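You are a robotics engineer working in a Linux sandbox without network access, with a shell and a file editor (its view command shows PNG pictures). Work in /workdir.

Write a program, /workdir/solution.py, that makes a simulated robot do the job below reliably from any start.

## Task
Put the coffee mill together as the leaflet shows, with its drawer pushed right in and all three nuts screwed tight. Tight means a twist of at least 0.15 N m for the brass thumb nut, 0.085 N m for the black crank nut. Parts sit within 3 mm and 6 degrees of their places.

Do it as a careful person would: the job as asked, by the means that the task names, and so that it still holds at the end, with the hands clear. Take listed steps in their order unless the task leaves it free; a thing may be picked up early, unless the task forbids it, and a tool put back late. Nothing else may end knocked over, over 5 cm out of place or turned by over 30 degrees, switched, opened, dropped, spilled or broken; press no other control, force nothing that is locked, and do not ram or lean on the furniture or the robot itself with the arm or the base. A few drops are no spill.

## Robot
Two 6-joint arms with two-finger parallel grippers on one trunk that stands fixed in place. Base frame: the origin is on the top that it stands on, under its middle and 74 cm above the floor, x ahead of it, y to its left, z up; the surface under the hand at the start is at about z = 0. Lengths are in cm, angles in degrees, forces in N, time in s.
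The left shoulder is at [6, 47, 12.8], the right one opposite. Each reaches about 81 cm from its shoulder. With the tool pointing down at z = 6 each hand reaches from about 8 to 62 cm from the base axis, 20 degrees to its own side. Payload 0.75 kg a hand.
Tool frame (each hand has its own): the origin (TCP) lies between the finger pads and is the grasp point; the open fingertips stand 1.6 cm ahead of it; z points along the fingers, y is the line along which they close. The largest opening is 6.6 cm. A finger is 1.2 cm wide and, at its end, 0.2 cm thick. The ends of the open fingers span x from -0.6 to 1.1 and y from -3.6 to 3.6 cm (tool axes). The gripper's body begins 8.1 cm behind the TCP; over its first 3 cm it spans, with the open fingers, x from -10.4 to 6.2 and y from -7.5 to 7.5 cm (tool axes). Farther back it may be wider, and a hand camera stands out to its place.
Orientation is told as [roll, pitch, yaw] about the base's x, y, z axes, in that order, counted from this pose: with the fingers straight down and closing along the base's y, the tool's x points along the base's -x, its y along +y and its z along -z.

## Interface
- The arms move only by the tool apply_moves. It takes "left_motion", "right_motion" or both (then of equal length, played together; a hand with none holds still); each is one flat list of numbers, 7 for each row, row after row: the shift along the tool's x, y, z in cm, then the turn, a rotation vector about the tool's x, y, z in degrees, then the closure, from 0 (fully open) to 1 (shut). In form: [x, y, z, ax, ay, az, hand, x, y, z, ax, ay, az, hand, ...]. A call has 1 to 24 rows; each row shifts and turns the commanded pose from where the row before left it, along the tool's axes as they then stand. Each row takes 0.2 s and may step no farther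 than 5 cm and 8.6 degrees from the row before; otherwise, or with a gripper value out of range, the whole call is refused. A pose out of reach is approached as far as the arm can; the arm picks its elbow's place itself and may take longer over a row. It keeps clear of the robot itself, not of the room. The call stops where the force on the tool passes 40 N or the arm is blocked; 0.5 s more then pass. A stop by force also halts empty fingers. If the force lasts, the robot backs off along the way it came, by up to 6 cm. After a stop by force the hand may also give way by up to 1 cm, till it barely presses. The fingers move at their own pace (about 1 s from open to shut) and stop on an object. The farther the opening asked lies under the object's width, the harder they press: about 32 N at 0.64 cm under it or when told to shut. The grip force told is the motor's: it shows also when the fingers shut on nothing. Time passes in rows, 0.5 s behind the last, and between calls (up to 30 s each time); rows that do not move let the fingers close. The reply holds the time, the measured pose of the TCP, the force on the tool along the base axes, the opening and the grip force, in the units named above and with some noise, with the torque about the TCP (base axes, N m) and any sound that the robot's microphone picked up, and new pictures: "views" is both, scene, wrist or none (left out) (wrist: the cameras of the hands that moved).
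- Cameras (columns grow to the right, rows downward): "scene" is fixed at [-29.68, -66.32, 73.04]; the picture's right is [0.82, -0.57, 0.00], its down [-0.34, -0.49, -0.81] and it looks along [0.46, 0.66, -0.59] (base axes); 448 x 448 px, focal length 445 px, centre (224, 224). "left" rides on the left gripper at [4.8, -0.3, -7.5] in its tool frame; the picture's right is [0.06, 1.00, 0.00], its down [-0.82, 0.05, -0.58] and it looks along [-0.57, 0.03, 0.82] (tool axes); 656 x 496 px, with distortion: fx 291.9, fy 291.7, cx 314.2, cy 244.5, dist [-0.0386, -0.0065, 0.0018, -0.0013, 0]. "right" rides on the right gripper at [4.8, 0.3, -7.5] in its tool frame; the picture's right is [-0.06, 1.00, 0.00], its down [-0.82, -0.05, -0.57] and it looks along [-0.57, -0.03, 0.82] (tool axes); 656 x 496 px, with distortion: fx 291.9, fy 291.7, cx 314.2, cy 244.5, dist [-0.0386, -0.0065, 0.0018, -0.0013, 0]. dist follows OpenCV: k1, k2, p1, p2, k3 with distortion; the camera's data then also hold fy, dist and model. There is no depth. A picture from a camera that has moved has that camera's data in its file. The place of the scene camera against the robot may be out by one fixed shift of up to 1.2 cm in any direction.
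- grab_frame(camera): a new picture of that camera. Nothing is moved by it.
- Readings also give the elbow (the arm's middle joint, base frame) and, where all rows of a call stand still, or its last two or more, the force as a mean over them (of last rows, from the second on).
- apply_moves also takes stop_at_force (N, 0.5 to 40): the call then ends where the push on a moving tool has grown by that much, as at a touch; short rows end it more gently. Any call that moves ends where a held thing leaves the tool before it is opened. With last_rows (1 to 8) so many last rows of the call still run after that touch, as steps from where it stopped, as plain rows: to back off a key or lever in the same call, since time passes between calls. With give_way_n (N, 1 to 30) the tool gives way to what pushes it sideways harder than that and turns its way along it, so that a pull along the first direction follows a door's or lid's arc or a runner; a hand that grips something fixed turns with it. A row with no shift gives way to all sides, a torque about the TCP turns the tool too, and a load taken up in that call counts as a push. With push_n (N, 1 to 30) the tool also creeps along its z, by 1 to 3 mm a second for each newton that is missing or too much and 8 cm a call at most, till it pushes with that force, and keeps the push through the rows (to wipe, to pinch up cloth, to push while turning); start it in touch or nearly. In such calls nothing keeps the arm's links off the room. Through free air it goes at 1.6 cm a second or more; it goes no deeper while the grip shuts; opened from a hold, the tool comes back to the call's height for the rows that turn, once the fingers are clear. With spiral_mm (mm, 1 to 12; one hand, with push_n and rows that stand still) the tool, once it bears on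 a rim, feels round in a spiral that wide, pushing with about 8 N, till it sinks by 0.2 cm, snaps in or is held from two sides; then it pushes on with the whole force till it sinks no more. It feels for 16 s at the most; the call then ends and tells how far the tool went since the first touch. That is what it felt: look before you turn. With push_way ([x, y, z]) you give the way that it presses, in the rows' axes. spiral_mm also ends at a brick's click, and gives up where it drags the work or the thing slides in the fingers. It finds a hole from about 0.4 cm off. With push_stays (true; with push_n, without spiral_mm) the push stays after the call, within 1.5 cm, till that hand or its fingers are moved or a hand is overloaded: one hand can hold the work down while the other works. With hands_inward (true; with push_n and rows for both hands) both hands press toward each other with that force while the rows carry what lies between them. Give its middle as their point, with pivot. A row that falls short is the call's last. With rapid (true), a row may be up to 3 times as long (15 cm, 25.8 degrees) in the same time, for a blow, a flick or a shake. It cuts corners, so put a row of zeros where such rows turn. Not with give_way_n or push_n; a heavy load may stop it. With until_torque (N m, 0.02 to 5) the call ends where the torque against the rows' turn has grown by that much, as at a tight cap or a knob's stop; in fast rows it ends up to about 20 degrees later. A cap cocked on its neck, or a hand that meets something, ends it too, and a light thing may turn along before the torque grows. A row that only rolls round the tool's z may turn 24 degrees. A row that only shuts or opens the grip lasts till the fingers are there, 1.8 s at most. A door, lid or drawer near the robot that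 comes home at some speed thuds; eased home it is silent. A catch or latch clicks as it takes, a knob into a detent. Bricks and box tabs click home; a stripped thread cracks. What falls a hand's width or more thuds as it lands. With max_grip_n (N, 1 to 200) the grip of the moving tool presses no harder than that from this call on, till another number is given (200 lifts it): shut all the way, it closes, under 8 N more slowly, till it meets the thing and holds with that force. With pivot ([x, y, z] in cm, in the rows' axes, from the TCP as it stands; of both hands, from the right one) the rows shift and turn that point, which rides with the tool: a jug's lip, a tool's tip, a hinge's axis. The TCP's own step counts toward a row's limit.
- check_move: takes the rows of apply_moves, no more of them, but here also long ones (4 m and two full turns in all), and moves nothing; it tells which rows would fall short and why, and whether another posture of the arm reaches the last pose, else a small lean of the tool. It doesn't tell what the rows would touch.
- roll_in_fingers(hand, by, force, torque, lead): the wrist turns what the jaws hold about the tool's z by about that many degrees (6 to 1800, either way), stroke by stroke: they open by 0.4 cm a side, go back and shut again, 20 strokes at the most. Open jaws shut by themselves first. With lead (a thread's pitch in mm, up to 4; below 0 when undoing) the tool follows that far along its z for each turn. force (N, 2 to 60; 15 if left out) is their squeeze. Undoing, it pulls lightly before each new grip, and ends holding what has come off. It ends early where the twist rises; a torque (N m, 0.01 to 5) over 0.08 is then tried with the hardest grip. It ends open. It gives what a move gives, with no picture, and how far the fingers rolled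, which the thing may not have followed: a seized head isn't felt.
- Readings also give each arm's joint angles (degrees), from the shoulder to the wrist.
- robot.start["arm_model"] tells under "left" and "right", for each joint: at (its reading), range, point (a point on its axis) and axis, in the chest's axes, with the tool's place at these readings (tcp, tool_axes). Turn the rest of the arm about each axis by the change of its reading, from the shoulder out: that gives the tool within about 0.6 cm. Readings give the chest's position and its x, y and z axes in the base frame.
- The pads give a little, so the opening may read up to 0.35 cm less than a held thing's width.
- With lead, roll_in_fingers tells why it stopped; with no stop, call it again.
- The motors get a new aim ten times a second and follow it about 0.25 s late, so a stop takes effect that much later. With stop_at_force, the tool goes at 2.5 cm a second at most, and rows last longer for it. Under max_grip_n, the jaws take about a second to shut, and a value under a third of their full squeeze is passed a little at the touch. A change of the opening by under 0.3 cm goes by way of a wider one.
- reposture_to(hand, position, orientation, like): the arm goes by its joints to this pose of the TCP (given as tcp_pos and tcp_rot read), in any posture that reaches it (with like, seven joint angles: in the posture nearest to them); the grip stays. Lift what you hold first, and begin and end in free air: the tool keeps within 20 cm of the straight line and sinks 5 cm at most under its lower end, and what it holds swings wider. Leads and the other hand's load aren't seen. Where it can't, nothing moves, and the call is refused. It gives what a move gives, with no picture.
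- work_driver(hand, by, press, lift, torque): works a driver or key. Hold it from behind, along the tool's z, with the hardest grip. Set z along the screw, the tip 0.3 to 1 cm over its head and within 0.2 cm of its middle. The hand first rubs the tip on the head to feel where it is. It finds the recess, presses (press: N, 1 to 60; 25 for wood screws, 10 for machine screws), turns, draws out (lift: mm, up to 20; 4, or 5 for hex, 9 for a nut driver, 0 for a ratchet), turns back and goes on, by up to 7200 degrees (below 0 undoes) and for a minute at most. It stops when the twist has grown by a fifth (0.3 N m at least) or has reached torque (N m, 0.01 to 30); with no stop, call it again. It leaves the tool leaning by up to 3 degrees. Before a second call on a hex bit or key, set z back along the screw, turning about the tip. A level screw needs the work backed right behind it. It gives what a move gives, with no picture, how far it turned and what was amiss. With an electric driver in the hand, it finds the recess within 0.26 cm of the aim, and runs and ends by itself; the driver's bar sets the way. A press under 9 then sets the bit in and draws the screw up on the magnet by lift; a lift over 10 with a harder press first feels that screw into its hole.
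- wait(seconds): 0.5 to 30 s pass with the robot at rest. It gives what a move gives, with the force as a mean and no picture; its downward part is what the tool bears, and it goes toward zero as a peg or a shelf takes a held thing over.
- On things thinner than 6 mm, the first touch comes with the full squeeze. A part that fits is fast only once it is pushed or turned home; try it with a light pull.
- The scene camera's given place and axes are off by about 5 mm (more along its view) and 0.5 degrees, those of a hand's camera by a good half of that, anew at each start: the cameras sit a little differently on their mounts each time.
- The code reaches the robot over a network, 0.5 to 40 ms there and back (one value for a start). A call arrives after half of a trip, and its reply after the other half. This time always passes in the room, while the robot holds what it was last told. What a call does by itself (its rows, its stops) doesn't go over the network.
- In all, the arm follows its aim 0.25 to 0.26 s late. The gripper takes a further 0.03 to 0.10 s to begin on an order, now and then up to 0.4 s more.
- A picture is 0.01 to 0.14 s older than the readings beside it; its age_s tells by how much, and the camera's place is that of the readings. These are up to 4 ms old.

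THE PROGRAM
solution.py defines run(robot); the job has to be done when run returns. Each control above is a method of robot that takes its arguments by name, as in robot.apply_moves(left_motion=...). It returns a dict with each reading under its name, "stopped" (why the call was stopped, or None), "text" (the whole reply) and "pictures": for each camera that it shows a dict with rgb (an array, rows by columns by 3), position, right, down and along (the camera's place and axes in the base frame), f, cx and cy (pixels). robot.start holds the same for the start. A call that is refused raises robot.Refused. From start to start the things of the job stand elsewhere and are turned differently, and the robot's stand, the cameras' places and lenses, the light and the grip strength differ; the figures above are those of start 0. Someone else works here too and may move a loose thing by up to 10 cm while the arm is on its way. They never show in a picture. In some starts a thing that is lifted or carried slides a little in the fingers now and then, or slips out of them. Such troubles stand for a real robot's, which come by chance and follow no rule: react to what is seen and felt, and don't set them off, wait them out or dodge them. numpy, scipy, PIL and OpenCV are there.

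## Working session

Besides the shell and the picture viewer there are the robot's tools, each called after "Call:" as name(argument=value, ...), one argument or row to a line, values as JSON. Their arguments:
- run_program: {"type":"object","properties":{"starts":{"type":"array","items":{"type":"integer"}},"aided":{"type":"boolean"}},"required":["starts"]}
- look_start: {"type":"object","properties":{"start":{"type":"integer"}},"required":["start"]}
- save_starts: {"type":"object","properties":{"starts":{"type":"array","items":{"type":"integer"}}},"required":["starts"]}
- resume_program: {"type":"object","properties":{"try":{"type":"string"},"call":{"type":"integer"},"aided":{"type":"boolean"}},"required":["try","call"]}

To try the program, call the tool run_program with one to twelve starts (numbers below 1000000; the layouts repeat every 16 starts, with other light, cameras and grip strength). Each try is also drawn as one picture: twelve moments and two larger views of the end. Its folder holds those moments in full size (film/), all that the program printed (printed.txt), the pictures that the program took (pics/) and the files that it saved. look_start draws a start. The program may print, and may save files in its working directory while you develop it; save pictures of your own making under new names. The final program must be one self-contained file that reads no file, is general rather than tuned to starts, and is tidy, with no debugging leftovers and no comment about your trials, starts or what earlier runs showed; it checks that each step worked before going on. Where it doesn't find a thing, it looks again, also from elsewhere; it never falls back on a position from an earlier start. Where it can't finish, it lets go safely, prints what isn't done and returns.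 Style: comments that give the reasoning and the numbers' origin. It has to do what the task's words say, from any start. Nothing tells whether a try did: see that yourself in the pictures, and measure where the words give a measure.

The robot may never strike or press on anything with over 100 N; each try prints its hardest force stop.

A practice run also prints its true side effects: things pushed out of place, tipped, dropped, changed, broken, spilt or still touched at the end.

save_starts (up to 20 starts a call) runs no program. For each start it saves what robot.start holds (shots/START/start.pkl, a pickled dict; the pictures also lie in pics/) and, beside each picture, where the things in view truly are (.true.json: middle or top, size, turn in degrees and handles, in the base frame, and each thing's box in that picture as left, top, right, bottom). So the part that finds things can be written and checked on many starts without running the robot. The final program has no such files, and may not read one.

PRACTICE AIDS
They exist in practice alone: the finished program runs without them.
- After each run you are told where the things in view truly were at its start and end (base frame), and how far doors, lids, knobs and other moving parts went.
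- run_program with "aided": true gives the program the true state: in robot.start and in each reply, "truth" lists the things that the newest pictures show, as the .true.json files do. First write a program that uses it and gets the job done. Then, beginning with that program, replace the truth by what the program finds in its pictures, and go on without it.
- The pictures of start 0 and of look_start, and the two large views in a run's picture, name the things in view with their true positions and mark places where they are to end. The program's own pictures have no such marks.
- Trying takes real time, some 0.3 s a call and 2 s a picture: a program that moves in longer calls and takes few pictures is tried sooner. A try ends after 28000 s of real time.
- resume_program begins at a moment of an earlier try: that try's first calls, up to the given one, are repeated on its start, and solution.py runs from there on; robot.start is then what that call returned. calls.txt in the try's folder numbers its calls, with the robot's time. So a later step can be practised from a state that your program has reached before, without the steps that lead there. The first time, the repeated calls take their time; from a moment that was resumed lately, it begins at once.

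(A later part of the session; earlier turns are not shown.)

```bash
cd /workdir; cat src/g_hand.py src/d_parts.py
```

```text
# ---------------------------------------------------------------------------------- taking and placing

LEANS = (0, -12, 12, -24, 24, -35, 35, -6, 6)  # of the hand, in the order in which they are tried
ROOMY, TIGHT = 0.8, 0.25  # room round the hand: beyond all errors of its place, and the least worth trying


class Handling(Cell):
    """Picks parts off the table and brings them somewhere."""

    def ease(self, arm, pose, width, cloud, above=3.5, needed=TIGHT):
        """How well a pose suits an arm that comes from above: its room, less a little for a wound-up wrist."""
        joints = arm.joints_for(pose)
        if joints is None or arm.joints_for(raised(pose, above)) is None:
            return None
        room = arm.clearance(pose, cloud, min(width, OPEN), enough=1.5)
        for opening in (width, width - 1.6):  # the robot shuns its mast by its own readings, with open or shut fingers
            if room > needed:
                room = distance_to(MAST_CLOUD, hand_boxes(min(opening, OPEN)), arm.chain(joints)[0], room)
        return room - abs(joints[5]) / 150 if room > needed else None

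    def chooser(self, thing, goals, height):
        """A function of arm and hold: (ease, goal) for the goal that is easiest to come down to, or None."""
        cloud = self.cloud(but=[thing])

        def choose(arm, hold):
            eases = [(self.ease(arm, raised(goal @ hold, 1.5), thing.grip.width + 1, cloud, max(height, 3.5)), goal)
                     for goal in goals]
            return max((entry for entry in eases if entry[0] is not None), key=lambda entry: entry[0], default=None)

        return choose

    def grasps(self, thing, cloud, needed, choose=None, leans=LEANS, shifts=(0,)):
        """Yields (arm, hold) that suit both the thing's place and a goal: upright first, the nearer arm first."""
        for arm in sorted(self.arms, key=lambda arm: norm(arm.hinges[0] - thing.pose[:3, 3])):
            for lean in leans:
                holds = [flat(shift, 0) @ thing.hold(yaw, lean) for yaw in thing.grip.yaws for shift in shifts]
                eases = [self.ease(arm, thing.pose @ hold, thing.grip.width + 1.6, cloud, needed=needed) for hold in holds]
                ranked = []
                for ease, k in sorted(((ease, k) for k, ease in enumerate(eases) if ease is not None), reverse=True)[:5]:
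                    there = choose(arm, holds[k]) if choose else (0,)
                    if there:
                        ranked.append((ease + there[0], k))
                yield from ((arm, holds[k]) for _, k in sorted(ranked, reverse=True))

    def spot(self, arm, thing):
        """Looks at a thing from where the hand is.  Returns how far it is from where it was thought to be."""
        view, before = arm.look(), thing.pose
        sought = self.block if thing is self.spindle else thing  # polished steel shows less well than its block
        search = Search([view], self.known(but=[thing, sought]))
        fit = search.judge(sought, sought.pose)
        if not fit:  # its place is hidden from here; the fingers will tell
            return 0.0
        if fit.score < 0.6:  # colours are unsure in the hand's shadow: at the known place, edges do
            fit = search.find(sought) or (fit if fit.worth > 0.4 else None)
        if not fit:
            thing.forget()
            return np.inf
        sought.pose = fit.pose
        if thing is self.spindle:
            thing.pose = locate(SPINDLE, raised(fit.pose, 0.7), [view], [(BLOCK, fit.pose)], (5, 3, 2, 1, 0.8)).pose
        if thing is self.collar:  # its notches repeat every 30 degrees, the hole in it every 60
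            fits = [locate(COLLAR, fit.pose @ flat(0, 0, yaw), [view], [], (3, 2, 1, 0.8)) for yaw in range(-10, 50, 10)]
            thing.pose = max(fits, key=lambda fit: fit.outlines[0].match(fit.x)).pose
        return norm((thing.pose - before)[:2, 3])

    def seek(self, thing):
        """Looks for a thing that is not where it was: round that place first, then all over the table."""
        sought = self.block if thing is self.spindle else thing
        near = sorted(self.arms, key=lambda arm: norm(arm.hinges[0, :2] - thing.last_seen))
        target = (*thing.last_seen, 0)
        heading = bearing(near[0].hinges[0], thing.last_seen)
        self.rest(near[1])
        views = []
        for look in (lambda: [self.view_from(near[0], target, 29, heading + turn, above=16) for turn in (-45, 45)],
                     lambda: self.tour(near[0], self.SIDE_STOPS), lambda: self.tour(near[1], self.SIDE_STOPS),
                     lambda: self.tour(near[0], self.SIDE_STOPS, 40), lambda: self.tour(near[1], self.SIDE_STOPS, 40)):
            views = views[-8:] + [view for view in look() if view]
            if views:
                self.identify(Search(views, self.known(but=[thing, sought])), [sought])
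            if thing.pose is not None:
                return
        raise Trouble(f"the {thing.name} is nowhere to be seen")

    def reach_for(self, thing, choose, leans):
        """Brings an open hand over the thing.  Returns (arm, hold), or None if no grasp suits."""
        cloud, others, shifts = self.cloud(), self.cloud(but=[thing]), (0,) if choose else thing.grip.shifts
        grasps = (itertools.islice(self.grasps(thing, others, room, choose, leans, shifts), 30) for room in (ROOMY, TIGHT))
        for arm, hold in itertools.chain(*grasps):
            self.rest(self.other(arm))
            hover = raised(thing.pose @ hold, thing.shape.bounds[1, 2] - thing.grip.point[2] + 2)
            if thing is self.spindle:  # open fingers pass down along its shaft
                hover = raised(thing.pose @ hold, 3.5)
            arm.closure = 0.0
            path = arm.route(hover, cloud)
            beyond = frame(-0.3 * (UP + unit(hover[:3, 3] * [1, 1, 0])))  # a little deeper, and nearer to the mast
            down = path and arm.line(hover, beyond @ thing.pose @ hold, path[-1])
            if down and arm.allows(path + down):
                arm.travel(hover, cloud, path)
                return arm, hold
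        return None

    def take(self, thing, choose=None, leans=LEANS):
        """Picks a thing up so that a goal can be chosen for it.  Returns the arm that holds it."""
        for _ in range(6):
            if thing.pose is None:
                self.seek(thing)
            reached = self.reach_for(thing, choose, leans)
            if not reached and choose:  # it lies awkwardly: take it anyhow and stand it somewhere handier
                self.put_down(self.take(thing))
                reached = self.reach_for(thing, choose, leans)
            if not reached:
                break
            arm, hold = reached
            height = (arm.tool - thing.pose @ hold)[2, 3]
            if self.spot(arm, thing) > 1:
                continue
            goal = thing.aim(hold, arm.tool)
            arm.slide(raised(goal, height))
            arm.closure = max(0.0, 1 - (thing.grip.width + 1.8) / OPEN)
            if arm.glide(goal, 1.1, 1.5) and self.spot(arm, thing) < 0.6 and arm.glide(thing.aim(hold, arm.tool), 0):
                if self.seize(arm, thing, thing.pose):
                    thing.pose = None
                    arm.slide(raised(arm.tool, 2.5), pace=0.3)
                    self.check_load(arm, arm.look())
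                    return arm
                arm.grip(max(arm.width, thing.grip.width) + 1.4)
                thing.forget()
            arm.slide(raised(arm.tool, height), pace=0.4)
        raise Trouble(f"the {thing.name} could not be picked up")

    def seize(self, arm, thing, pose):
        """Shuts the fingers on a thing that stands at a pose.  False if what they hold is not as wide as it."""
        arm.grip(0)
        if abs(arm.width - thing.grip.width) > 0.5:
            return False
        arm.held, arm.grasp = thing, inv(arm.tool) @ pose
        arm.grasp[1, 3] -= apply(arm.grasp, thing.grip.point)[1]  # the jaws draw it to their middle
        return True

    def put_down(self, arm):
        """Stands the held part on a free spot in the middle of the arm's side of the table."""
        thing, cloud = arm.held, self.cloud()
        spots = np.array([(x, y * arm.side, 2) for x in range(8, 34, 2) for y in range(14, 38, 2)])
        merit = np.minimum(cloud.query(spots)[0], 8) - 0.1 * norm(spots - (19, 22 * arm.side, 2), axis=1)
        middle = flat(*-thing.shape.bounds.mean(0)[:2])
        places = [[flat(x, y, yaw) @ middle for yaw in range(0, 360, 30)] for x, y, _ in spots[np.argsort(-merit)[:12]]]
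        places = [[goal for goal in goals if distance_to(cloud, thing.shape.bounds[None], goal, 2) > 1.5] for goals in places]
        if thing is self.spindle:  # it only stands in its block
            places = [thing.alike(raised(self.block.pose, 0.7))]
        for goals in places:
            best = self.chooser(thing, goals, 3)(arm, inv(arm.grasp))
            path = best and arm.route(raised(best[1] @ inv(arm.grasp), 3), cloud)
            if path:
                arm.travel(None, cloud, path)
                self.check_load(arm, arm.look())
                arm.glide(best[1] @ inv(arm.grasp), 0.3, 0.6)
                arm.press(2, 0.3)
                thing.pose = best[1]
                self.let_go(arm, thing.shape.bounds[1, 2] - thing.grip.point[2] + 1.5)
                return
        raise Trouble(f"there is no room to put the {thing.name} down")

    def check_hold(self, arm):
        """Raises Trouble if the held part has slipped out: the fingers then shut farther than its width."""
        thing = arm.held
        if arm.width < thing.grip.width - 0.6:
            arm.held, thing.last_seen = None, arm.tool[:2, 3]
            raise Trouble(f"the {thing.name} has left the fingers")

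    def check_load(self, arm, view):
        """Finds how the held part lies in the fingers now."""
        self.check_hold(arm)
        thing = arm.held
        middle = frame((thing.grip.ahead, 0, FINGERTIP - 0.4))
        hiding = in_camera(view, [(CASE, self.case.pose), *self.on_case(but=[thing])])

        def grasp(x):
            return middle @ twist(x) @ inv(middle) @ arm.grasp

        def fitted(sigma, blurs, starts):
            return best_fit(lambda: [Outline(view, thing.shape, lambda x: inv(arm.mount) @ grasp(x), hiding)],
                            starts, sigma, blurs, 0.75)

        fit = fitted([0.1, 0.05, 0.05, 0.5, 1, 2], (3, 2, 1.5, 1, 0.8), [np.zeros(6)])
        if fit.score < 0.7:  # it can slide along the pads and turn about the line between them
            slips = [np.array([x, 0, z, 0, tip, 0]) for x, z, tip in
                     ((0, 0, 0), (0, 0.3, 0), (0.3, 0, 0), (-0.3, 0, 0), (0, 0, 10), (0, 0, -10))]
            tells = fit.count > 100  # an outline as small as the crank nut's dome tells neither tilt nor distance
            wide = fitted([0.4, 0.05, 0.4, 1, 12, 6] if tells else [0.03, 0.05, 0.4, 0.5, 0.5, 2], (9, 6, 4, 2, 1, 0.8), slips)
            fit = wide if wide.score > fit.score + 0.08 else fit
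        if fit.score < 0.5:  # it may have gone only just now, before the fingers could follow
            arm.grip(0)
            self.check_hold(arm)
        arm.grasp = grasp(fit.x)
        return fit

    def let_go(self, arm, rise, play=1.4):
        """Opens the fingers by some play and lifts them off the part."""
        arm.grip(arm.width + play)
        arm.held = None
        arm.slide(raised(arm.tool, rise), pace=0.4)
# ----------------------------------------------------------------------------------------- the parts
# Sizes were measured in close pictures.  Each part's origin is the middle of its underside.

TOP = 10.0  # the case's top face; its front faces its own -x
STUDS = ((-5.6, 5.6), (5.6, -5.6))
FRONT, FLOOR = -6.42, 1.0  # the case's front face and the floor of the drawer's opening

CASE = Shape(
    capped(square(7.5, 0.4, 0), square(7.5, 0.4, 0.93), square(-FRONT, 0, FLOOR),
           square(-FRONT, 0, 8.7), square(7.1, 0.4, 8.7), square(7.1, 0.4, TOP),
           *turned([(2.5, TOP), (2.5, 8.6), (1.7, 8.6), (1.7, 7.4), (0.45, 7.4), (0.45, 6.4)])),
    box(FRONT - 0.002, -6, -2.9, 2.9, FLOOR, 5.5),  # only the rim of the opening
    box(FRONT - 0.03, -6, -3.12, 3.12, 6.65, 8),  # the name plate
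    *(capped(*turned([(0.24, TOP), (0.24, 11.7)], stud, 12)) for stud in STUDS), pitch=0.2)

DRAWER = Shape(  # origin: behind the front plate
    capped(rect(0, 10.5, -2.8, 2.8, 0), rect(0, 10.5, -2.8, 2.8, 4.25),
           rect(0.4, 10.1, -2.4, 2.4, 4.25), rect(0.4, 10.1, -2.4, 2.4, 0.4)),
    box(-0.5, 0, -3.3, 3.3, 0, 4.7),
    along_x(capped(*turned([(0.45, 0.5), (0.45, 1.3), (0.9, 1.55), (0.9, 2.35), (0.75, 2.5)], (2.35, 0), 24))), pitch=0.15)

SPINDLE = Shape(
    capped(*turned([(0.4, 0), (0.4, 1.1), (1.54, 1.1), (1.33, 2.3), (0.83, 3.7), (0.52, 3.7), (0.52, 8.9)]),
           hexagon(0.91, 8.9), hexagon(0.91, 10.7), *turned([(0.3, 10.9), (0.3, 11.75), (0.2, 11.85)])))
BLOCK = Shape(capped(square(3.2, 0.5, 0), square(3.2, 0.5, 1.8)), pitch=0.15)

BURR = Shape(ring(*turned([(1.88, 0), (2.27, 0), (2.4, 0.13), (2.4, 2.05), (2.25, 2.2), (1.88, 2.2)])))

EAR_RIM = np.where((loop(1, 0, n=24)[:, :1] < -0.01) & [True, False, False], 3, loop(1.09, 0, (7.92, 0), 24))
EAR = [ring(loop(0.38, 0, (7.92, 0), 24), EAR_RIM, EAR_RIM + [0, 0, 0.42], loop(0.38, 0.42, (7.92, 0), 24)),
       box(-0.58, 0.58, 1.05, 3.9, 3.5, 3.998)]
HOPPER = Shape(  # the ears lie along x, the bridge along y
    ring(*turned([(2.48, 0), (3.35, 0), (3.35, 0.48), (2.88, 0.48), (3.2, 1.3), (3.7, 2.2), (4.02, 3.1), (4.2, 4),
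                  (3.89, 4), (3.4, 2.2), (2.48, 0.4)])),
    ring(*turned([(0.86, 2.8), (1.3, 2.8), (1.3, 4), (0.86, 4)])),
    *EAR, *(loft * [-1, -1, 1] for loft in EAR), pitch=0.12)

THUMB_NUT = Shape(capped(*turned([(0.8, 0), (0.8, 1.3), (1.03, 1.5), (1.03, 2.4), (0.89, 2.65)])))
BUSH = Shape(ring(*turned([(0.56, 0), (0.75, 0), (0.75, 0.8), (1.1, 0.8), (1.1, 1.89), (0.99, 2), (0.56, 2)])))
COVER = Shape(ring(*turned([(1.14, 0), (4.3, 0), (4.3, 0.23), (1.7, 0.32), (1.7, 1.11), (1.61, 1.2), (1.14, 1.2)], n=48)))
COLLAR = Shape(ring(hexagon(0.98, 0), notched(1.94, 0.24, 0), notched(1.94, 0.24, 0.9), hexagon(0.98, 0.9)))
CRANK = Shape(  # the knob lies toward +x
    ring(hexagon(0.98, 0), loop(1.1, 0), loop(1.1, 0.93), hexagon(0.98, 0.93)),
    box(0.9, 6.8, -0.43, 0.43, 0, 0.45), box(-3.7, -0.9, -0.43, 0.43, 0, 0.45),
    capped(*turned([(1.27, 0), (1.27, 1.1), (1.05, 1.3)], (-3.8, 0))),
    capped(*turned([(0.52, 0.45), (0.6, 1), (0.94, 1.9), (0.96, 2.4), (0.65, 3.08)], (6.24, 0), 24)))
CRANK_NUT = Shape(capped(*turned([(1.12, 0), (1.12, 1), (0.99, 1.4), (0.75, 1.7), (0.42, 1.91), (0.1, 2)])))

# The leaflet stands on an easel, facing its own -x; the robot's mast stands at the base's origin.
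LEAFLET = Shape(capped(rect(0, 19.3, -21, 21, 0), rect(13, 14, -21, 21, 26.5)), pitch=0.5)
MAST = Shape(capped(*(loop(1, z) * [deep, wide, 1] + [x, 0, 0] for z, deep, wide, x in (  # as check_move shows it
    (0, 4.8, 5.2, 0), (4.35, 4.8, 5.2, 0), (4.65, 3, 3.2, 0), (10.5, 3, 3.4, -0.95), (14, 2.1, 2.1, -1.9),
    (50, 1.8, 1.8, -13)))), pitch=9)
ARM_FOOT = Shape(capped(*turned([(10.6, 0), (10.6, 1.2), (6, 1.2), (6, 8), (5, 8), (5, 16)], n=18)), pitch=9)
KEEP_OUT = Shape(capped(*turned([(9.6, 0), (9.6, 15)])), pitch=9)  # what the robot keeps clear round each foot
MAST_CLOUD = cKDTree(MAST.cloud)
WALL = Shape(box(51.5, 51.6, -25, 55, 0, 45), pitch=9)  # the table, 60 cm deep, stands against it


# How a part is held: its width there, the place of the fingertips in the part's axes, the hand's yaws
# against it, how far toward the camera the part lies on the pads (0.35: their middle; 0: the roll axis),
# and the shifts of that place along the part's x that will do for merely setting it aside.
Grip = namedtuple("Grip", "width point yaws ahead shifts", defaults=(range(-180, 180, 15), 0.35, (0,)))


class Thing:
    """Something on the table.  It is sought by its colour, in a map of the table at the height `level`.

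    period is the least turn after which it looks the same; 0 for round things.
    """

    def __init__(self, name, shape, colour=None, level=0.0, period=0, grip=None):
        self.name, self.shape, self.colour, self.level, self.period = name, shape, colour, level, period
        self.grip = grip
        self.pose = None  # on the table; None while unknown, held or mounted
        self.last_seen = np.array([15.0, 0.0])

    def forget(self):
        self.last_seen, self.pose = self.pose[:2, 3], None

    def hold(self, yaw, lean=0):
        """The tool's pose in the part's axes.

        The hand leans about the middle of the pads' contact, 0.5 cm behind the fingertips: at a pad's
        edge a round part squirts out.  Leaning dips a corner of the tips, which must clear the table.
        """
        x, y, z = self.grip.point
        z = max(z, min(z, 0.5) + 0.45 * abs(np.sin(np.radians(lean))))
        return hand_pose((x, y, z + 0.5), yaw, lean) @ frame((-0.35 if lean else -self.grip.ahead, 0, 0.5 - FINGERTIP))

    def aim(self, hold, tool):
        """The tool's pose for a hold, as near to its present heading as the thing's pattern allows."""
        step = {0: 1, 60: 30}.get(self.period, self.period)
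        return self.pose @ flat(0, 0, step * np.round(yaw_of(inv(self.pose) @ tool @ inv(hold)) / step)) @ hold

    def alike(self, pose):
        """The poses in which it looks the same as in this one."""
        return [pose @ flat(0, 0, yaw) for yaw in range(0, 360, self.period or 15)]
```

```bash
cd /workdir; sed -n 1,290p src/h_mill.py
```

```text
# --------------------------------------------------------------------------------------- the assembly

OFFERED = 12.3  # from home: the drawer's far end then clears the case's overhanging top by 1 cm
LEDGE = 1.2  # the height at which the drawer runs
ENTERED = 5.3  # from home: the fingers that hold the drawer then are 0.6 cm from that top
DRAWER_LEAN = -15  # shows the hand's camera the opening, and lets the fingers get nearer to it
STROKE = 160  # the wrist rolls 175 degrees either way
PLAY = 13  # how far collar and crank turn either way on the spindle's hexagon

# What helps a part that sticks.  Feeling round suits small parts only: it tips large ones in the fingers.
SMALL = {"spiral_mm": 4}, {"spiral_mm": 6}
KEYED = {"turn": 40}, {"turn": -45}, {"turn": -30}  # a hexagon meets its hole somewhere within 60 degrees


def standing(case):
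    """A pose of the case, set level on the table under the middle of its top."""
    return flat(*apply(case, (0, 0, TOP))[:2], yaw_of(case))


def clear_of_case(tool, width, case, needed=1.2):
    return box_distance(hand_boxes(min(width, OPEN)), apply(inv(tool) @ case, CASE.cloud[::3])) > needed


class Assembly(Handling):
    """The leaflet's steps."""

    case_home, case_lost = None, False

    def sight(self, arm, but=()):
        """Looks at the mill.  Returns the picture and the case's pose as this arm has it here."""
        view = arm.look()
        if arm.held:
            self.check_load(arm, view)
        base = inv(view.pose) @ self.case.pose
        parts = {self.case: np.eye(4), **self.mounted}
        load = [(arm.held.shape, inv(arm.mount) @ arm.grasp)] if arm.held else []

        def outline(part):
            others = [(other.shape, base @ pose) for other, pose in parts.items() if other is not part]
            return Outline(view, part.shape, lambda x: base @ about_top(x) @ parts[part], others + load,
                           wood_inside if part is self.case else any_step)

        large = [part for part in (self.case, self.hopper, self.cover) if part in parts and part not in but]

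        def fitted(steps, blurs):
            starts = [np.zeros(6)] + [sign * np.eye(6)[k] * step for k, step in steps.items() for sign in (1, -1)]
            return best_fit(lambda: [outline(part) for part in large], starts, [0.5, 0.5, 0.15, 0.4, 0.4, 2], blurs, 0.75)

        # A wide search can take one of the case's parallel edges for the next, so narrow ones come first.
        fit = fitted({0: 0.6, 1: 0.6}, (5, 3, 2, 1, 0.8))
        if fit.score < 0.7:
            fit = max(fit, fitted({5: 4, 0: 1.3, 1: 1.3}, (9, 6, 4, 2, 1, 0.8)), key=lambda fit: fit.score)
        if fit.score < 0.45:
            self.case_lost = True
            raise Trouble("the mill is not where it was")
        case = self.case.pose @ about_top(fit.x)
        self.case.pose = standing(case)
        return view, case

    def inspect(self, view, case, part, sigma, turns=(0,)):
        """Fits a mounted part, which may have shifted, or turned by about one of some angles."""
        base = inv(view.pose) @ case
        others = [(CASE, base)] + [(shape, inv(view.pose) @ pose) for shape, pose in self.on_case(case, but=[part])]
        fit = best_fit(lambda: [Outline(view, part.shape, lambda x: base @ self.mounted[part] @ twist(x), others)],
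                       np.outer(turns, np.eye(6)[5]), sigma, (5, 3, 2, 1, 0.8))
        fit.pose = self.mounted[part] @ twist(fit.x)
        return fit

    def line_up(self, arm, seat, height):
        """Brings the held part down to a height over its seat (in the case's axes), by sight.

        Returns the tool's pose for that seat.
        """
        for attempt in range(4):
            goal = self.sight(arm)[1] @ seat @ inv(arm.grasp)
            off = gap(raised(goal, height + 1.2), arm.tool)
            if norm(off[:2]) > 0.3 or norm(off[3:]) > 1.5 or off[2] > 0.4:
                arm.slide(raised(goal, height + 1.2))
                if norm(off[:2]) > 0.6 or norm(off[3:]) > 3:
                    continue
            if arm.glide(goal, height) and norm((arm.tool @ arm.grasp - goal @ arm.grasp)[:2, 3]) < 0.08 + 0.03 * attempt:
                break
        return goal

    def push_down(self, arm, goal, depth, tricks):
        """Presses the held part toward a goal, with one trick after the other where it sticks.  Returns the height left."""
        height = (arm.tool - goal)[2, 3]
        for trick in ({}, *tricks):
            sinking = True
            while sinking:
                arm.press(4, height, **trick)
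                before, height, trick = height, (arm.tool - goal)[2, 3], {}
                self.check_hold(arm)
                if height < depth:
                    return height
                sinking = height < before - 0.3
        return height

    def insert(self, arm, seat, gate, depth, tricks):
        """Pushes the held part to within a depth of its seat.  A close fit begins at the height `gate`."""
        for aside in ((0, 0), (0, 0), (0.1, 0), (-0.1, 0), (0, 0.1), (0, -0.1)):  # sight can be a millimetre out
            goal = self.line_up(arm, flat(*aside) @ seat, gate + 0.25)
            if (arm.tool - goal)[2, 3] > gate + 0.75:  # caught on the spindle's tip, where pressing would only tip it
                continue
            arm.slide(raised(goal, gate - 0.2), pace=0.5)  # pressing drifts aside, so the fit is entered first
            height = self.push_down(arm, goal, depth, tricks)
            if height < depth:  # the hand also sinks where the part tips or slides in the fingers, or goes beside a stud
                off = gap(inv(self.sight(arm)[1]) @ arm.tool @ arm.grasp, seat)
                say("SUNK", height, off, *_true(arm.held.name))
                if off[2] < depth + 0.2 and norm(off[3:5]) < 8 and norm(off[:2]) < 0.8:
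                    return goal
            elif height < gate - 1.5:  # it is through this fit, and has met another
                gate = height + 0.1
            arm.slide(raised(arm.tool, gate + 1.4 - height), pace=0.3)
        raise Trouble(f"the {arm.held.name} does not go in")

    def bring(self, part, seats, height, **how):
        """Takes a part and carries it to a height over the handiest of its seats.  Returns arm and seat."""
        choose = self.chooser(part, [self.case.pose @ seat for seat in seats], height)
        arm = next((arm for arm in self.arms if arm.held is part), None) or self.take(part, choose, **how)
        best, cloud = choose(arm, inv(arm.grasp)), self.cloud()
        path = best and arm.route(raised(best[1] @ inv(arm.grasp), height), cloud)
        if not path:
            self.put_down(arm)
            raise Trouble(f"the {part.name} lay wrong in the fingers")
        arm.travel(None, cloud, path)
        return arm, inv(self.case.pose) @ best[1]

    def check_seat(self, arm, part, slack=0.35):
        """Looks whether a part that has been let go sits right, and again from higher up if it seems not to.

        Returns that, and where it is.  The fit puts well seated parts up to 0.15 cm high and 4 degrees aslant.
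        """
        arm.grip(OPEN)
        for rise in (0, 2.5):
            if rise:
                arm.slide(raised(arm.tool, rise))
            view, case = self.sight(arm, but=[part])
            fit = self.inspect(view, case, part, [0.05, 0.05, slack * 0.6, 2, 2, 1])
            if fit.score > 0.5 and fit.x[2] < slack and norm(fit.x[3:5]) < 5:
                if part in (self.hopper, self.cover):  # later fits lean on these, so their play must be known
                    self.mounted[part] = flat(*fit.pose[:2, 3], yaw_of(fit.pose), self.mounted[part][2, 3])
                if self.spindle in self.mounted:
                    self.mounted[self.spindle] = self.inspect(view, case, self.spindle, [0.02, 0.02, 0.03, 2, 2, 3]).pose
                return True, case @ fit.pose
        return False, case @ fit.pose

    def mount(self, part, seat, clear, gate, depth=0.25, tricks=()):
        """Lowers a part onto its seat.  Above the height `clear` it touches nothing."""
        arm, seat = self.bring(part, part.alike(seat), clear + 1.5)
        if clear > gate + 1.2:
            over = seat
            if self.spindle in self.mounted:  # first over the spindle's tip, wherever that leans
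                over = frame((*(apply(self.mounted[self.spindle], (0, 0, 11.85)) - seat[:3, 3])[:2], 0)) @ seat
            if not arm.glide(self.line_up(arm, over, clear + 0.3), gate + 1.4, 1.2):
                raise Trouble(f"the {part.name} is caught above its seat")
        for _ in range(3):
            goal = self.insert(arm, seat, gate, depth, tricks)
            if tricks is KEYED:  # to and fro brings the spindle, with its play, to the seat's heading too
                axis = frame((goal @ arm.grasp)[:3, 3])
                goal = raised(goal, (arm.tool - goal)[2, 3])
                for turn in (2 * PLAY, -PLAY, 0):
                    arm.slide(axis @ flat(0, 0, turn) @ inv(axis) @ goal, pace=0.6)
            self.mounted[part], left_at = seat, arm.tool
            self.let_go(arm, 3.5)
            seated, pose = self.check_seat(arm, part)
            if seated:
                return
            del self.mounted[part]  # it is cocked: draw it out again
            arm.grip(part.grip.width + 1.4)
            arm.glide(left_at, 0, 1)
            if not self.seize(arm, part, pose):
                break
            arm.slide(raised(arm.tool, gate + 0.5), pace=0.3)
        raise Trouble(f"the {part.name} does not sit right")

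    # The drawer

    def case_is_at(self, goal, share=1.0):
        off = gap(goal, self.case.pose)
        return norm(off[:2]) < 0.8 * share and abs(off[5]) < 3 * share

    def move_case(self, goal):
        """Draws the case over the table to a pose."""
        if self.case_is_at(goal):
            return
        arm, cloud = self.left, self.cloud(but=[self.case])
        holds = [side @ self.case.hold(yaw) for side in self.case.alike(np.eye(4)) for yaw in self.case.grip.yaws]
        eases = [[self.ease(arm, pose @ hold, OPEN, cloud) for pose in (self.case.pose, goal)] for hold in holds]
        ranked = sorted((-min(pair), k) for k, pair in enumerate(eases) if None not in pair)
        if not ranked:
            raise Trouble("no hand can move the case")
        hold = holds[ranked[0][1]]
        self.rest(self.other(arm))
        arm.closure = 0.0
        arm.travel(raised(self.case.pose @ hold, 4), self.cloud())
        case = self.sight(arm)[1]
        arm.slide(raised(case @ hold, 3))
        if not arm.glide(case @ hold, 0, 0.6):
            raise Trouble("the fingers don't get into the case's bore")
        arm.grip(0)
        if abs(arm.width - self.case.grip.width) < 0.5:
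            for _ in range(6):  # the hand trails by up to 3 cm, and the case turns some 5 degrees in the pinch
                pinch = inv(arm.tool) @ self.case.pose
                arm.slide(goal @ inv(pinch), pace=0.25)
                self.case.pose = standing(arm.tool @ pinch)
                self.sight(arm)
                if self.case_is_at(goal, 0.4):
                    break
        self.let_go(arm, 4)
        self.sight(arm)
        if not self.case_is_at(goal):
            raise Trouble("the case has not followed the hand")

    def places_for_case(self, turns):
        """Yields the poses that the case can be drawn to without touching anything, the nearest first."""
        here, others = self.case.pose, self.cloud(but=[self.case])
        least = min(ROOMY, distance_to(others, CASE.bounds[None], here, 1))
        moves = itertools.product(range(-2, 8), range(-6, 7), turns)
        for dx, dy, turn in sorted(moves, key=lambda move: norm(np.divide(move, (4, 4, 25)))):
            case = frame((dx, dy, 0)) @ here @ flat(0, 0, turn)
            if all(distance_to(others, CASE.bounds[None], between(here, case, share), 1) >= least for share in (1, 0.7, 0.4)):
                yield case

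    def room_to_take(self, part):
        """The case's nearest pose in which a hand gets at a part well, or else at all; None if there is none."""
        others = self.cloud(but=[self.case, part])
        places = list(self.places_for_case([0]))
        for needed in (ROOMY + 0.2, ROOMY - 0.2, TIGHT + 0.05):
            tools = [part.pose @ hold for _, hold in self.grasps(part, others, needed, shifts=part.grip.shifts)]
            for case in places:  # the case may come to stand 0.4 cm off
                if any(clear_of_case(tool, part.grip.width + 1.6, case, needed + 0.4) for tool in tools):
                    return case
        return None

    def free_parts(self):
        """Sets aside what lies so near the mast that no hand would get at it well once the mill has grown."""
        if self.case_home is None:  # a little toward the middle, so that both arms reach all of it
            self.case_home = frame((0, -np.clip(self.case.pose[1, 3], -2, 2), 0)) @ self.case.pose
        mill = [(CASE, self.case_home), (HOPPER, self.case_home @ flat(0, 0, -45, TOP))]
        fixed = self.cloud(but=[self.case, *self.loose], more=mill)
        for arm in self.arms:
            if arm.held:
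                self.put_down(arm)
        for part in self.loose:
            if part.grip and part.pose is not None and not any(self.grasps(part, fixed, ROOMY)):
                case = self.room_to_take(part)
                if case is not None:
                    self.move_case(case)
                    self.put_down(self.take(part))

    def drawer_at(self, distance):
        """The drawer's pose in the case's axes when it is a distance from home."""
        return flat(FRONT - distance, 0, 0, LEDGE)

    def can_offer(self, arm, case):
        """Whether an arm can hold the drawer before the opening of a case that stands so."""
        here, self.case.pose = self.case.pose, case
        offered, cloud = case @ self.drawer_at(OFFERED), self.cloud(but=[self.drawer])
        self.case.pose = here
        tool = offered @ self.drawer.hold(0, DRAWER_LEAN)
        return (distance_to(cloud, DRAWER.bounds[None], raised(offered, 1), 1) > 0.6
                and self.ease(arm, raised(tool, 1.5), OPEN, cloud) is not None and arm.route(raised(tool, 1), cloud))

    def room_for_drawer(self, arm):
        """The case's nearest pose in which the drawer can be offered to it: the mast stands close before its front."""
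        others = self.cloud(but=[self.case, self.drawer])
        picking = self.drawer.pose @ self.drawer.hold(0, DRAWER_LEAN)
        for case in self.places_for_case(range(-60, 61, 4)):
            if (distance_to(others, DRAWER.bounds[None], case @ self.drawer_at(OFFERED), 2) >= 1.5
                    and clear_of_case(picking, OPEN, case)
                    and all(self.can_offer(arm, case @ flat(0, 0, error)) for error in (3, -3))):
                return case
        raise Trouble("there is no room to put the drawer in")

    def enter_drawer(self, arm):
        """Rests the held drawer's far end on the ledge before the opening, and slides it half way in."""
        length = DRAWER.bounds[1, 0]
        dipped = frame((length, 0, -0.25), (0, 3, 0)) @ frame((-length, 0, 0))  # so that the far end finds the floor
        for aside in (0, 0, 0.2, -0.2):
            for _ in range(3):
                case = self.sight(arm)[1]
                back, slope = -case[:3, 0], unit(case[:3, 2] * 0.6 - case[:3, 0])
                ledge = case @ self.drawer_at(length + 0.3) @ frame((0, aside, 0)) @ dipped @ inv(arm.grasp)
                off = gap(frame(1.5 * slope) @ ledge, arm.tool)
                arm.slide(frame(1.5 * slope) @ ledge)
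                if norm(off[:3]) < 0.5 and norm(off[3:]) < 1.5:
                    break
            arm.glide(ledge, 0, back=slope)
            # The opening leaves it 0.1 cm a side.  The wiggle swings the far end by 0.3 cm, so that it finds its way in.
```

```bash
cd /workdir; sed -n 290,550p src/h_mill.py
```

```text
            # The opening leaves it 0.1 cm a side.  The wiggle swings the far end by 0.3 cm, so that it finds its way in.
            arm.slide(frame(-1.9 * back - 0.1 * UP) @ ledge, pace=1 / 60, wiggle=2.2)
            drawer = inv(self.sight(arm)[1]) @ arm.tool @ arm.grasp
            say("ENTER", drawer[:3, 3], rotvec(drawer), *_true("drawer"), *_true("case"))
            if drawer[0, 3] + length > FRONT + 0.6:  # else it has only pushed the case along
                onward = (ledge - arm.tool)[:3, 3] @ back + FRONT - drawer[0, 3] - ENTERED
                arm.glide(frame(-onward * back) @ ledge, 0, 0.7, back)  # along the line that has worked
                return
            arm.slide(frame(1.5 * slope) @ ledge, pace=0.4)
        raise Trouble("the drawer does not go in")

    def fit_drawer(self):
        """Turns the case clear of the mast and puts the drawer half way in."""
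        if not any(arm.held for arm in self.arms):
            if self.drawer.pose is None:
                self.seek(self.drawer)
            arm = self.nearest_arm(self.drawer.pose)
            if not self.can_offer(arm, self.case.pose):
                self.move_case(self.room_for_drawer(arm))
        arm, _ = self.bring(self.drawer, [self.drawer_at(OFFERED)], 1, leans=[DRAWER_LEAN])
        self.enter_drawer(arm)
        self.mounted[self.drawer] = self.drawer_at(FRONT - (inv(self.sight(arm)[1]) @ arm.tool @ arm.grasp)[0, 3])
        self.let_go(arm, 3.5)

    def push_drawer(self):
        """Eases the drawer home with shut fingers on its knob, till the case itself gives way a little."""
        tip = hand_pose((DRAWER.bounds[0, 0], 0, 2.2), 0, -18) @ frame((0.2, 0, -FINGERTIP))
        arm = self.nearest_arm(self.case.pose @ self.mounted[self.drawer])
        self.rest(self.other(arm))
        for pushes in range(4):
            arm.closure = 0.0
            arm.travel(raised(self.case.pose @ self.mounted[self.drawer] @ frame((-1.3, 0, 0)) @ tip, 3.5), self.cloud())
            view, case = self.sight(arm)
            left = FRONT - self.inspect(view, case, self.drawer, [1, 0.05, 0.05, 0.3, 1, 0.5]).pose[0, 3]
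            self.mounted[self.drawer] = self.drawer_at(left)
            say("GAP", left, *_true("drawer"), *_true("case"))
            if left < 0.1 + 0.12 * pushes:  # a drawer that is home shows a gap of about 0.15 cm
                return
            goal, back = case @ self.drawer_at(-0.3) @ tip, -case[:3, 0]
            arm.grip(0)
            arm.glide(case @ self.drawer_at(left + 1) @ tip, 0, 1.2)
            arm.glide(goal, 1, 0.8, back)
            arm.glide(goal, 0, 0.3, back)
            self.mounted[self.drawer] = self.drawer_at(max(0, (arm.tool - goal)[:3, 3] @ back - 0.3))
            arm.slide(frame(1.3 * back) @ arm.tool, pace=0.4)
        raise Trouble("the drawer does not go right in")

    # The nuts

    def hold_crank(self):
        """Forks the right hand round the crank's knob, lying nearly level to stay under the other hand's sweep."""
        arm = self.right
        knob = apply(self.case.pose @ self.mounted[self.crank], (6.24, 0, 2.2))
        heading = bearing(arm.hinges[0], knob)
        fork = hand_pose(knob, heading, -75) @ frame((-0.35, 0, 0.5 - FINGERTIP))
        self.rest(self.left)
        arm.closure = 0.0
        arm.travel(raised(fork, 3), self.cloud(), near=np.array([heading * arm.axes[0, 2], 0, 130, 0, -25, 0]))
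        if not arm.glide(fork, 0, 1):
            raise Trouble("the hand does not get at the crank's knob")
        say("FORK", arm.joints, gap(arm.tool, fork), *_true("crank"))
        arm.grip(0, 5)
        width = arm.width
        arm.grip(width + 0.5)
        say("FORKED", width, *_true("crank"), *_true("case"))
        if abs(width - 1.85) > 0.5:
            raise Trouble("the crank's knob is not between the fingers")

    def centre_on(self, arm, nut, height):
        """Puts the open hand, wound back, round a nut at a height over its seat.  Returns its pose for the seat."""
        seat = self.mounted[nut]
        above = raised(self.case.pose @ seat @ nut.hold(0), height + 2.5)
        arm.closure = 1 - (nut.grip.width + 1.2) / OPEN
        if norm((arm.tool - above)[:2, 3]) > 1:
            arm.travel(hand_pose(above[:3, 3], bearing(arm.hinges[0], above[:2, 3])), self.cloud())
        else:
            arm.slide(hand_pose(above[:3, 3], yaw_of(arm.tool @ frame(turn=FINGERS_DOWN))))
        arm.roll(-STROKE - arm.wound)
        for _ in range(3):
            axis = self.sight(arm)[1] @ seat
            goal = axis @ nut.hold(yaw_of(inv(axis) @ arm.tool @ frame(turn=FINGERS_DOWN)))
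            arm.slide(raised(goal, height + 1.8))
            arm.glide(goal, height)
            if norm((arm.tool - goal)[:2, 3]) < 0.1:
                break
        return goal

    def twist_home(self, arm, torque):
        """Turns on with the full grip in small steps, as only a resting wrist reads its torque well.  True if tight."""
        arm.grip(0)
        start, twists = arm.wound, [0.0] * 4  # each reading scatters by 0.02 N m, so four are averaged
        while arm.wound < STROKE + 8 and (arm.wound < start + 25 or np.mean(twists[-4:]) > 0.4 * torque):
            arm.roll(2.5)
            twists.append(-arm.torque @ arm.reading[:3, 2])
            say("  TWIST", arm.wound, twists[-1], *_true(self._nut), *_true("spindle"), *_true("crank"), _txt(arm.reply))
            if np.mean(twists[-4:]) > torque:
                return True
        return False

    def tighten(self, arm, nut, height, torque):
        """Runs a nut down its thread, whose pitch is 0.1 cm, from a height over its seat, and twists it tight."""
        goal, misses = self.centre_on(arm, nut, height), 0
        for _ in range(18):
            arm.grip(0, 10)  # a light grip slips at the seat, where the wrist overshoots its stop
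            off = (arm.tool - goal)[:3, 3]
            misses = misses + 1 if arm.width < nut.grip.width - 0.6 else 0
            if misses > 1:
                del self.mounted[nut]
                raise Trouble(f"the {nut.name} is not on its thread")
            level = max(height - 0.5, -0.2) < off[2] < height + 0.5  # any lower, they would pinch what is under it
            if not level or norm(off[:2]) > 0.5 or abs(arm.width - nut.grip.width) > 0.35:
                say("DRIFT", off, height, arm.width)
                arm.grip(nut.grip.width + 1.2)
                goal = self.centre_on(arm, nut, height)
                continue
            sink = min(0.08, height)
            advance = np.clip(off[2] - height + sink, -0.1, 0.25)  # the aim wanders a little from call to call
            height -= sink
            stopped = arm.roll(STROKE - arm.wound, advance, until_torque=0.07)
            say("STROKE", (arm.tool - goal)[:3, 3], height, arm.width, arm.wound, arm.torque, arm.force.round(), _txt(arm.reply), *_true(nut.name), *_true("spindle"), *_true("case"))
            if (stopped or -arm.torque @ arm.reading[:3, 2] > 0.1) and self.twist_home(arm, torque):
                return
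            arm.grip(nut.grip.width + 0.9)
            arm.roll(-STROKE - arm.wound)
        raise Trouble(f"the {nut.name} does not get tight")

    def settle_crank(self, arm):
        """Sets spindle, collar and crank straight again, by turning the tight crank nut back and forth.

        In tightening, the fork has yielded by some 7 degrees, and the spindle is wedged 5 past its play in the crank.
        """
        if arm.wound < 60 - STROKE:
            arm.grip(self.crank_nut.grip.width + 0.9)
            arm.roll(60)
            arm.grip(0)
        arm.roll(-7 - 5 - PLAY)
        say("UNWEDGED", arm.torque, *_true("spindle"), *_true("collar"), *_true("crank"), *_true("crank nut"))
        self.right.grip(self.right.width + 3)
        arm.roll(-PLAY - 8)  # now the spindle drags collar and crank, a little too far
        fit = self.inspect(*self.sight(arm), self.crank, [0.05, 0.05, 0.05, 1, 1, 10], (5, 0, 10))
        too_far = fit.x[5] if fit.score > 0.5 else 5
        say("TOOFAR", too_far, *_true("spindle"), *_true("collar"), *_true("crank"), *_true("case"))
        for turn in (2 * PLAY + too_far, -PLAY) if too_far > 2 else (PLAY,):
            arm.roll(turn)
        say("SETTLED", *_true("spindle"), *_true("collar"), *_true("crank"), *_true("crank nut"))

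    def screw_on(self, nut, seat, gate, torque):
        """Sets a nut on its stud, whose thread takes it 0.7 cm over its seat, and turns it till it is tight."""
        self._nut = nut.name
        if nut not in self.mounted:
            arm, seat = self.bring(nut, nut.alike(seat), gate + 1.5)
            self.insert(arm, seat, gate, 0.9, SMALL)
            self.mounted[nut] = seat
            self.let_go(arm, 2.5, 1.2)
        if nut is self.crank_nut:  # the spindle would turn along
            self.hold_crank()
            arm = self.left
        else:
            arm = self.nearest_arm(self.case.pose @ seat)
            self.rest(self.other(arm))
        self.tighten(arm, nut, 0.5, torque)
        if nut is self.crank_nut:
            self.settle_crank(arm)
        self.let_go(arm, 3.5)
        if not self.check_seat(arm, nut, 1 if nut is self.crank_nut else 0.6)[0]:  # a dome shows its height poorly
            raise Trouble(f"the {nut.name} is not down on its seat")
        if nut is self.crank_nut:
            self.rest(self.left)
            self.let_go(self.right, 3.5)

    def steps(self):
        def seat(z, yaw=-90):
            return flat(0, 0, yaw, z)

        return [("survey", self.survey),
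                ("parts within reach", self.free_parts),
                ("drawer", self.fit_drawer),
                ("drawer right in", self.push_drawer),
                ("case back in its place", lambda: self.move_case(self.case_home)),
                ("spindle", lambda: self.mount(self.spindle, seat(6.4), 3.6, 1.1)),
                ("ring burr", lambda: self.mount(self.burr, seat(8.6), 9.7, 1.4, 0.8)),
                ("hopper", lambda: self.mount(self.hopper, seat(TOP, -45), 8.3, 1.7)),
                ("first thumb nut", lambda: self.screw_on(self.thumb_nuts[0], flat(*STUDS[0], 0, 10.42), 1.3, 0.21)),
                ("second thumb nut", lambda: self.screw_on(self.thumb_nuts[1], flat(*STUDS[1], 0, 10.42), 1.3, 0.21)),
                ("bush", lambda: self.mount(self.bush, seat(13.2), 5.1, 4.1, tricks=SMALL)),
                ("cover", lambda: self.mount(self.cover, seat(14), 4.3, 1.2)),
                ("collar", lambda: self.mount(self.collar, seat(15.25), 3, 2, tricks=KEYED)),
                ("crank", lambda: self.mount(self.crank, seat(16.15), 2.1, 1.1, tricks=KEYED)),
                ("crank nut", lambda: self.screw_on(self.crank_nut, seat(17.08), 1.2, 0.12)),
                ("hands clear", self.withdraw)]

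    def withdraw(self):
        """Takes both hands out of the way, with any load; empty fingers first open round what they may be at."""
        for arm in self.arms:
            if not arm.held:
                arm.grip(arm.width + 1.4)
            self.rest(arm)

    def find_case(self):
        """Looks from above for a case that may have been moved.  It is taken to have turned by under 45 degrees."""
        self.withdraw()
        for arm, yaw in itertools.product(self.arms, (-70, -25)):
            if not arm.held:
                self.rest(self.other(arm))
                view = self.view_from(arm, apply(self.case.pose, (0, 0, TOP)), 27, yaw * arm.side, above=12)
                fit = view and discover_case(view)
                if fit:
                    turn = wrap(yaw_of(fit.pose) - yaw_of(self.case.pose), 90)
                    self.case.pose = flat(*apply(fit.pose, (0, 0, TOP))[:2], yaw_of(self.case.pose) + turn)
                    return

    def recover(self):
        """After trouble: learns whether a load is still held, frees empty hands, and finds the mill if it is lost."""
        for arm in self.arms:
            arm.lead = np.zeros(6)
            if arm.held:
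                arm.grip(0)
                try:
                    self.check_hold(arm)
                except Trouble as trouble:
                    print(trouble)
        if not any(arm.held for arm in self.arms):
            self.withdraw()
        if self.case_lost:
            self.find_case()
            self.case_lost = False

    def give_up(self):
        for arm in self.arms:
            if arm.held:
                self.put_down(arm)
        self.withdraw()

    def persist(self, step):
        """Does a step, with up to five new beginnings.  False if it never works."""
        for attempt in range(6):
            try:
                if attempt:
                    self.recover()
                step()
                return True
            except (Trouble, self.robot.Refused) as trouble:
                print(trouble)
        return False


def run(robot):
    job = Assembly(robot)
    steps = job.steps()
    while steps and job.persist(steps[0][1]):
        del steps[0]
    if steps:
        job.persist(job.give_up)
        print("Not done:", ", ".join(name for name, _ in steps))
    else:
        print("The mill is put together.")
```

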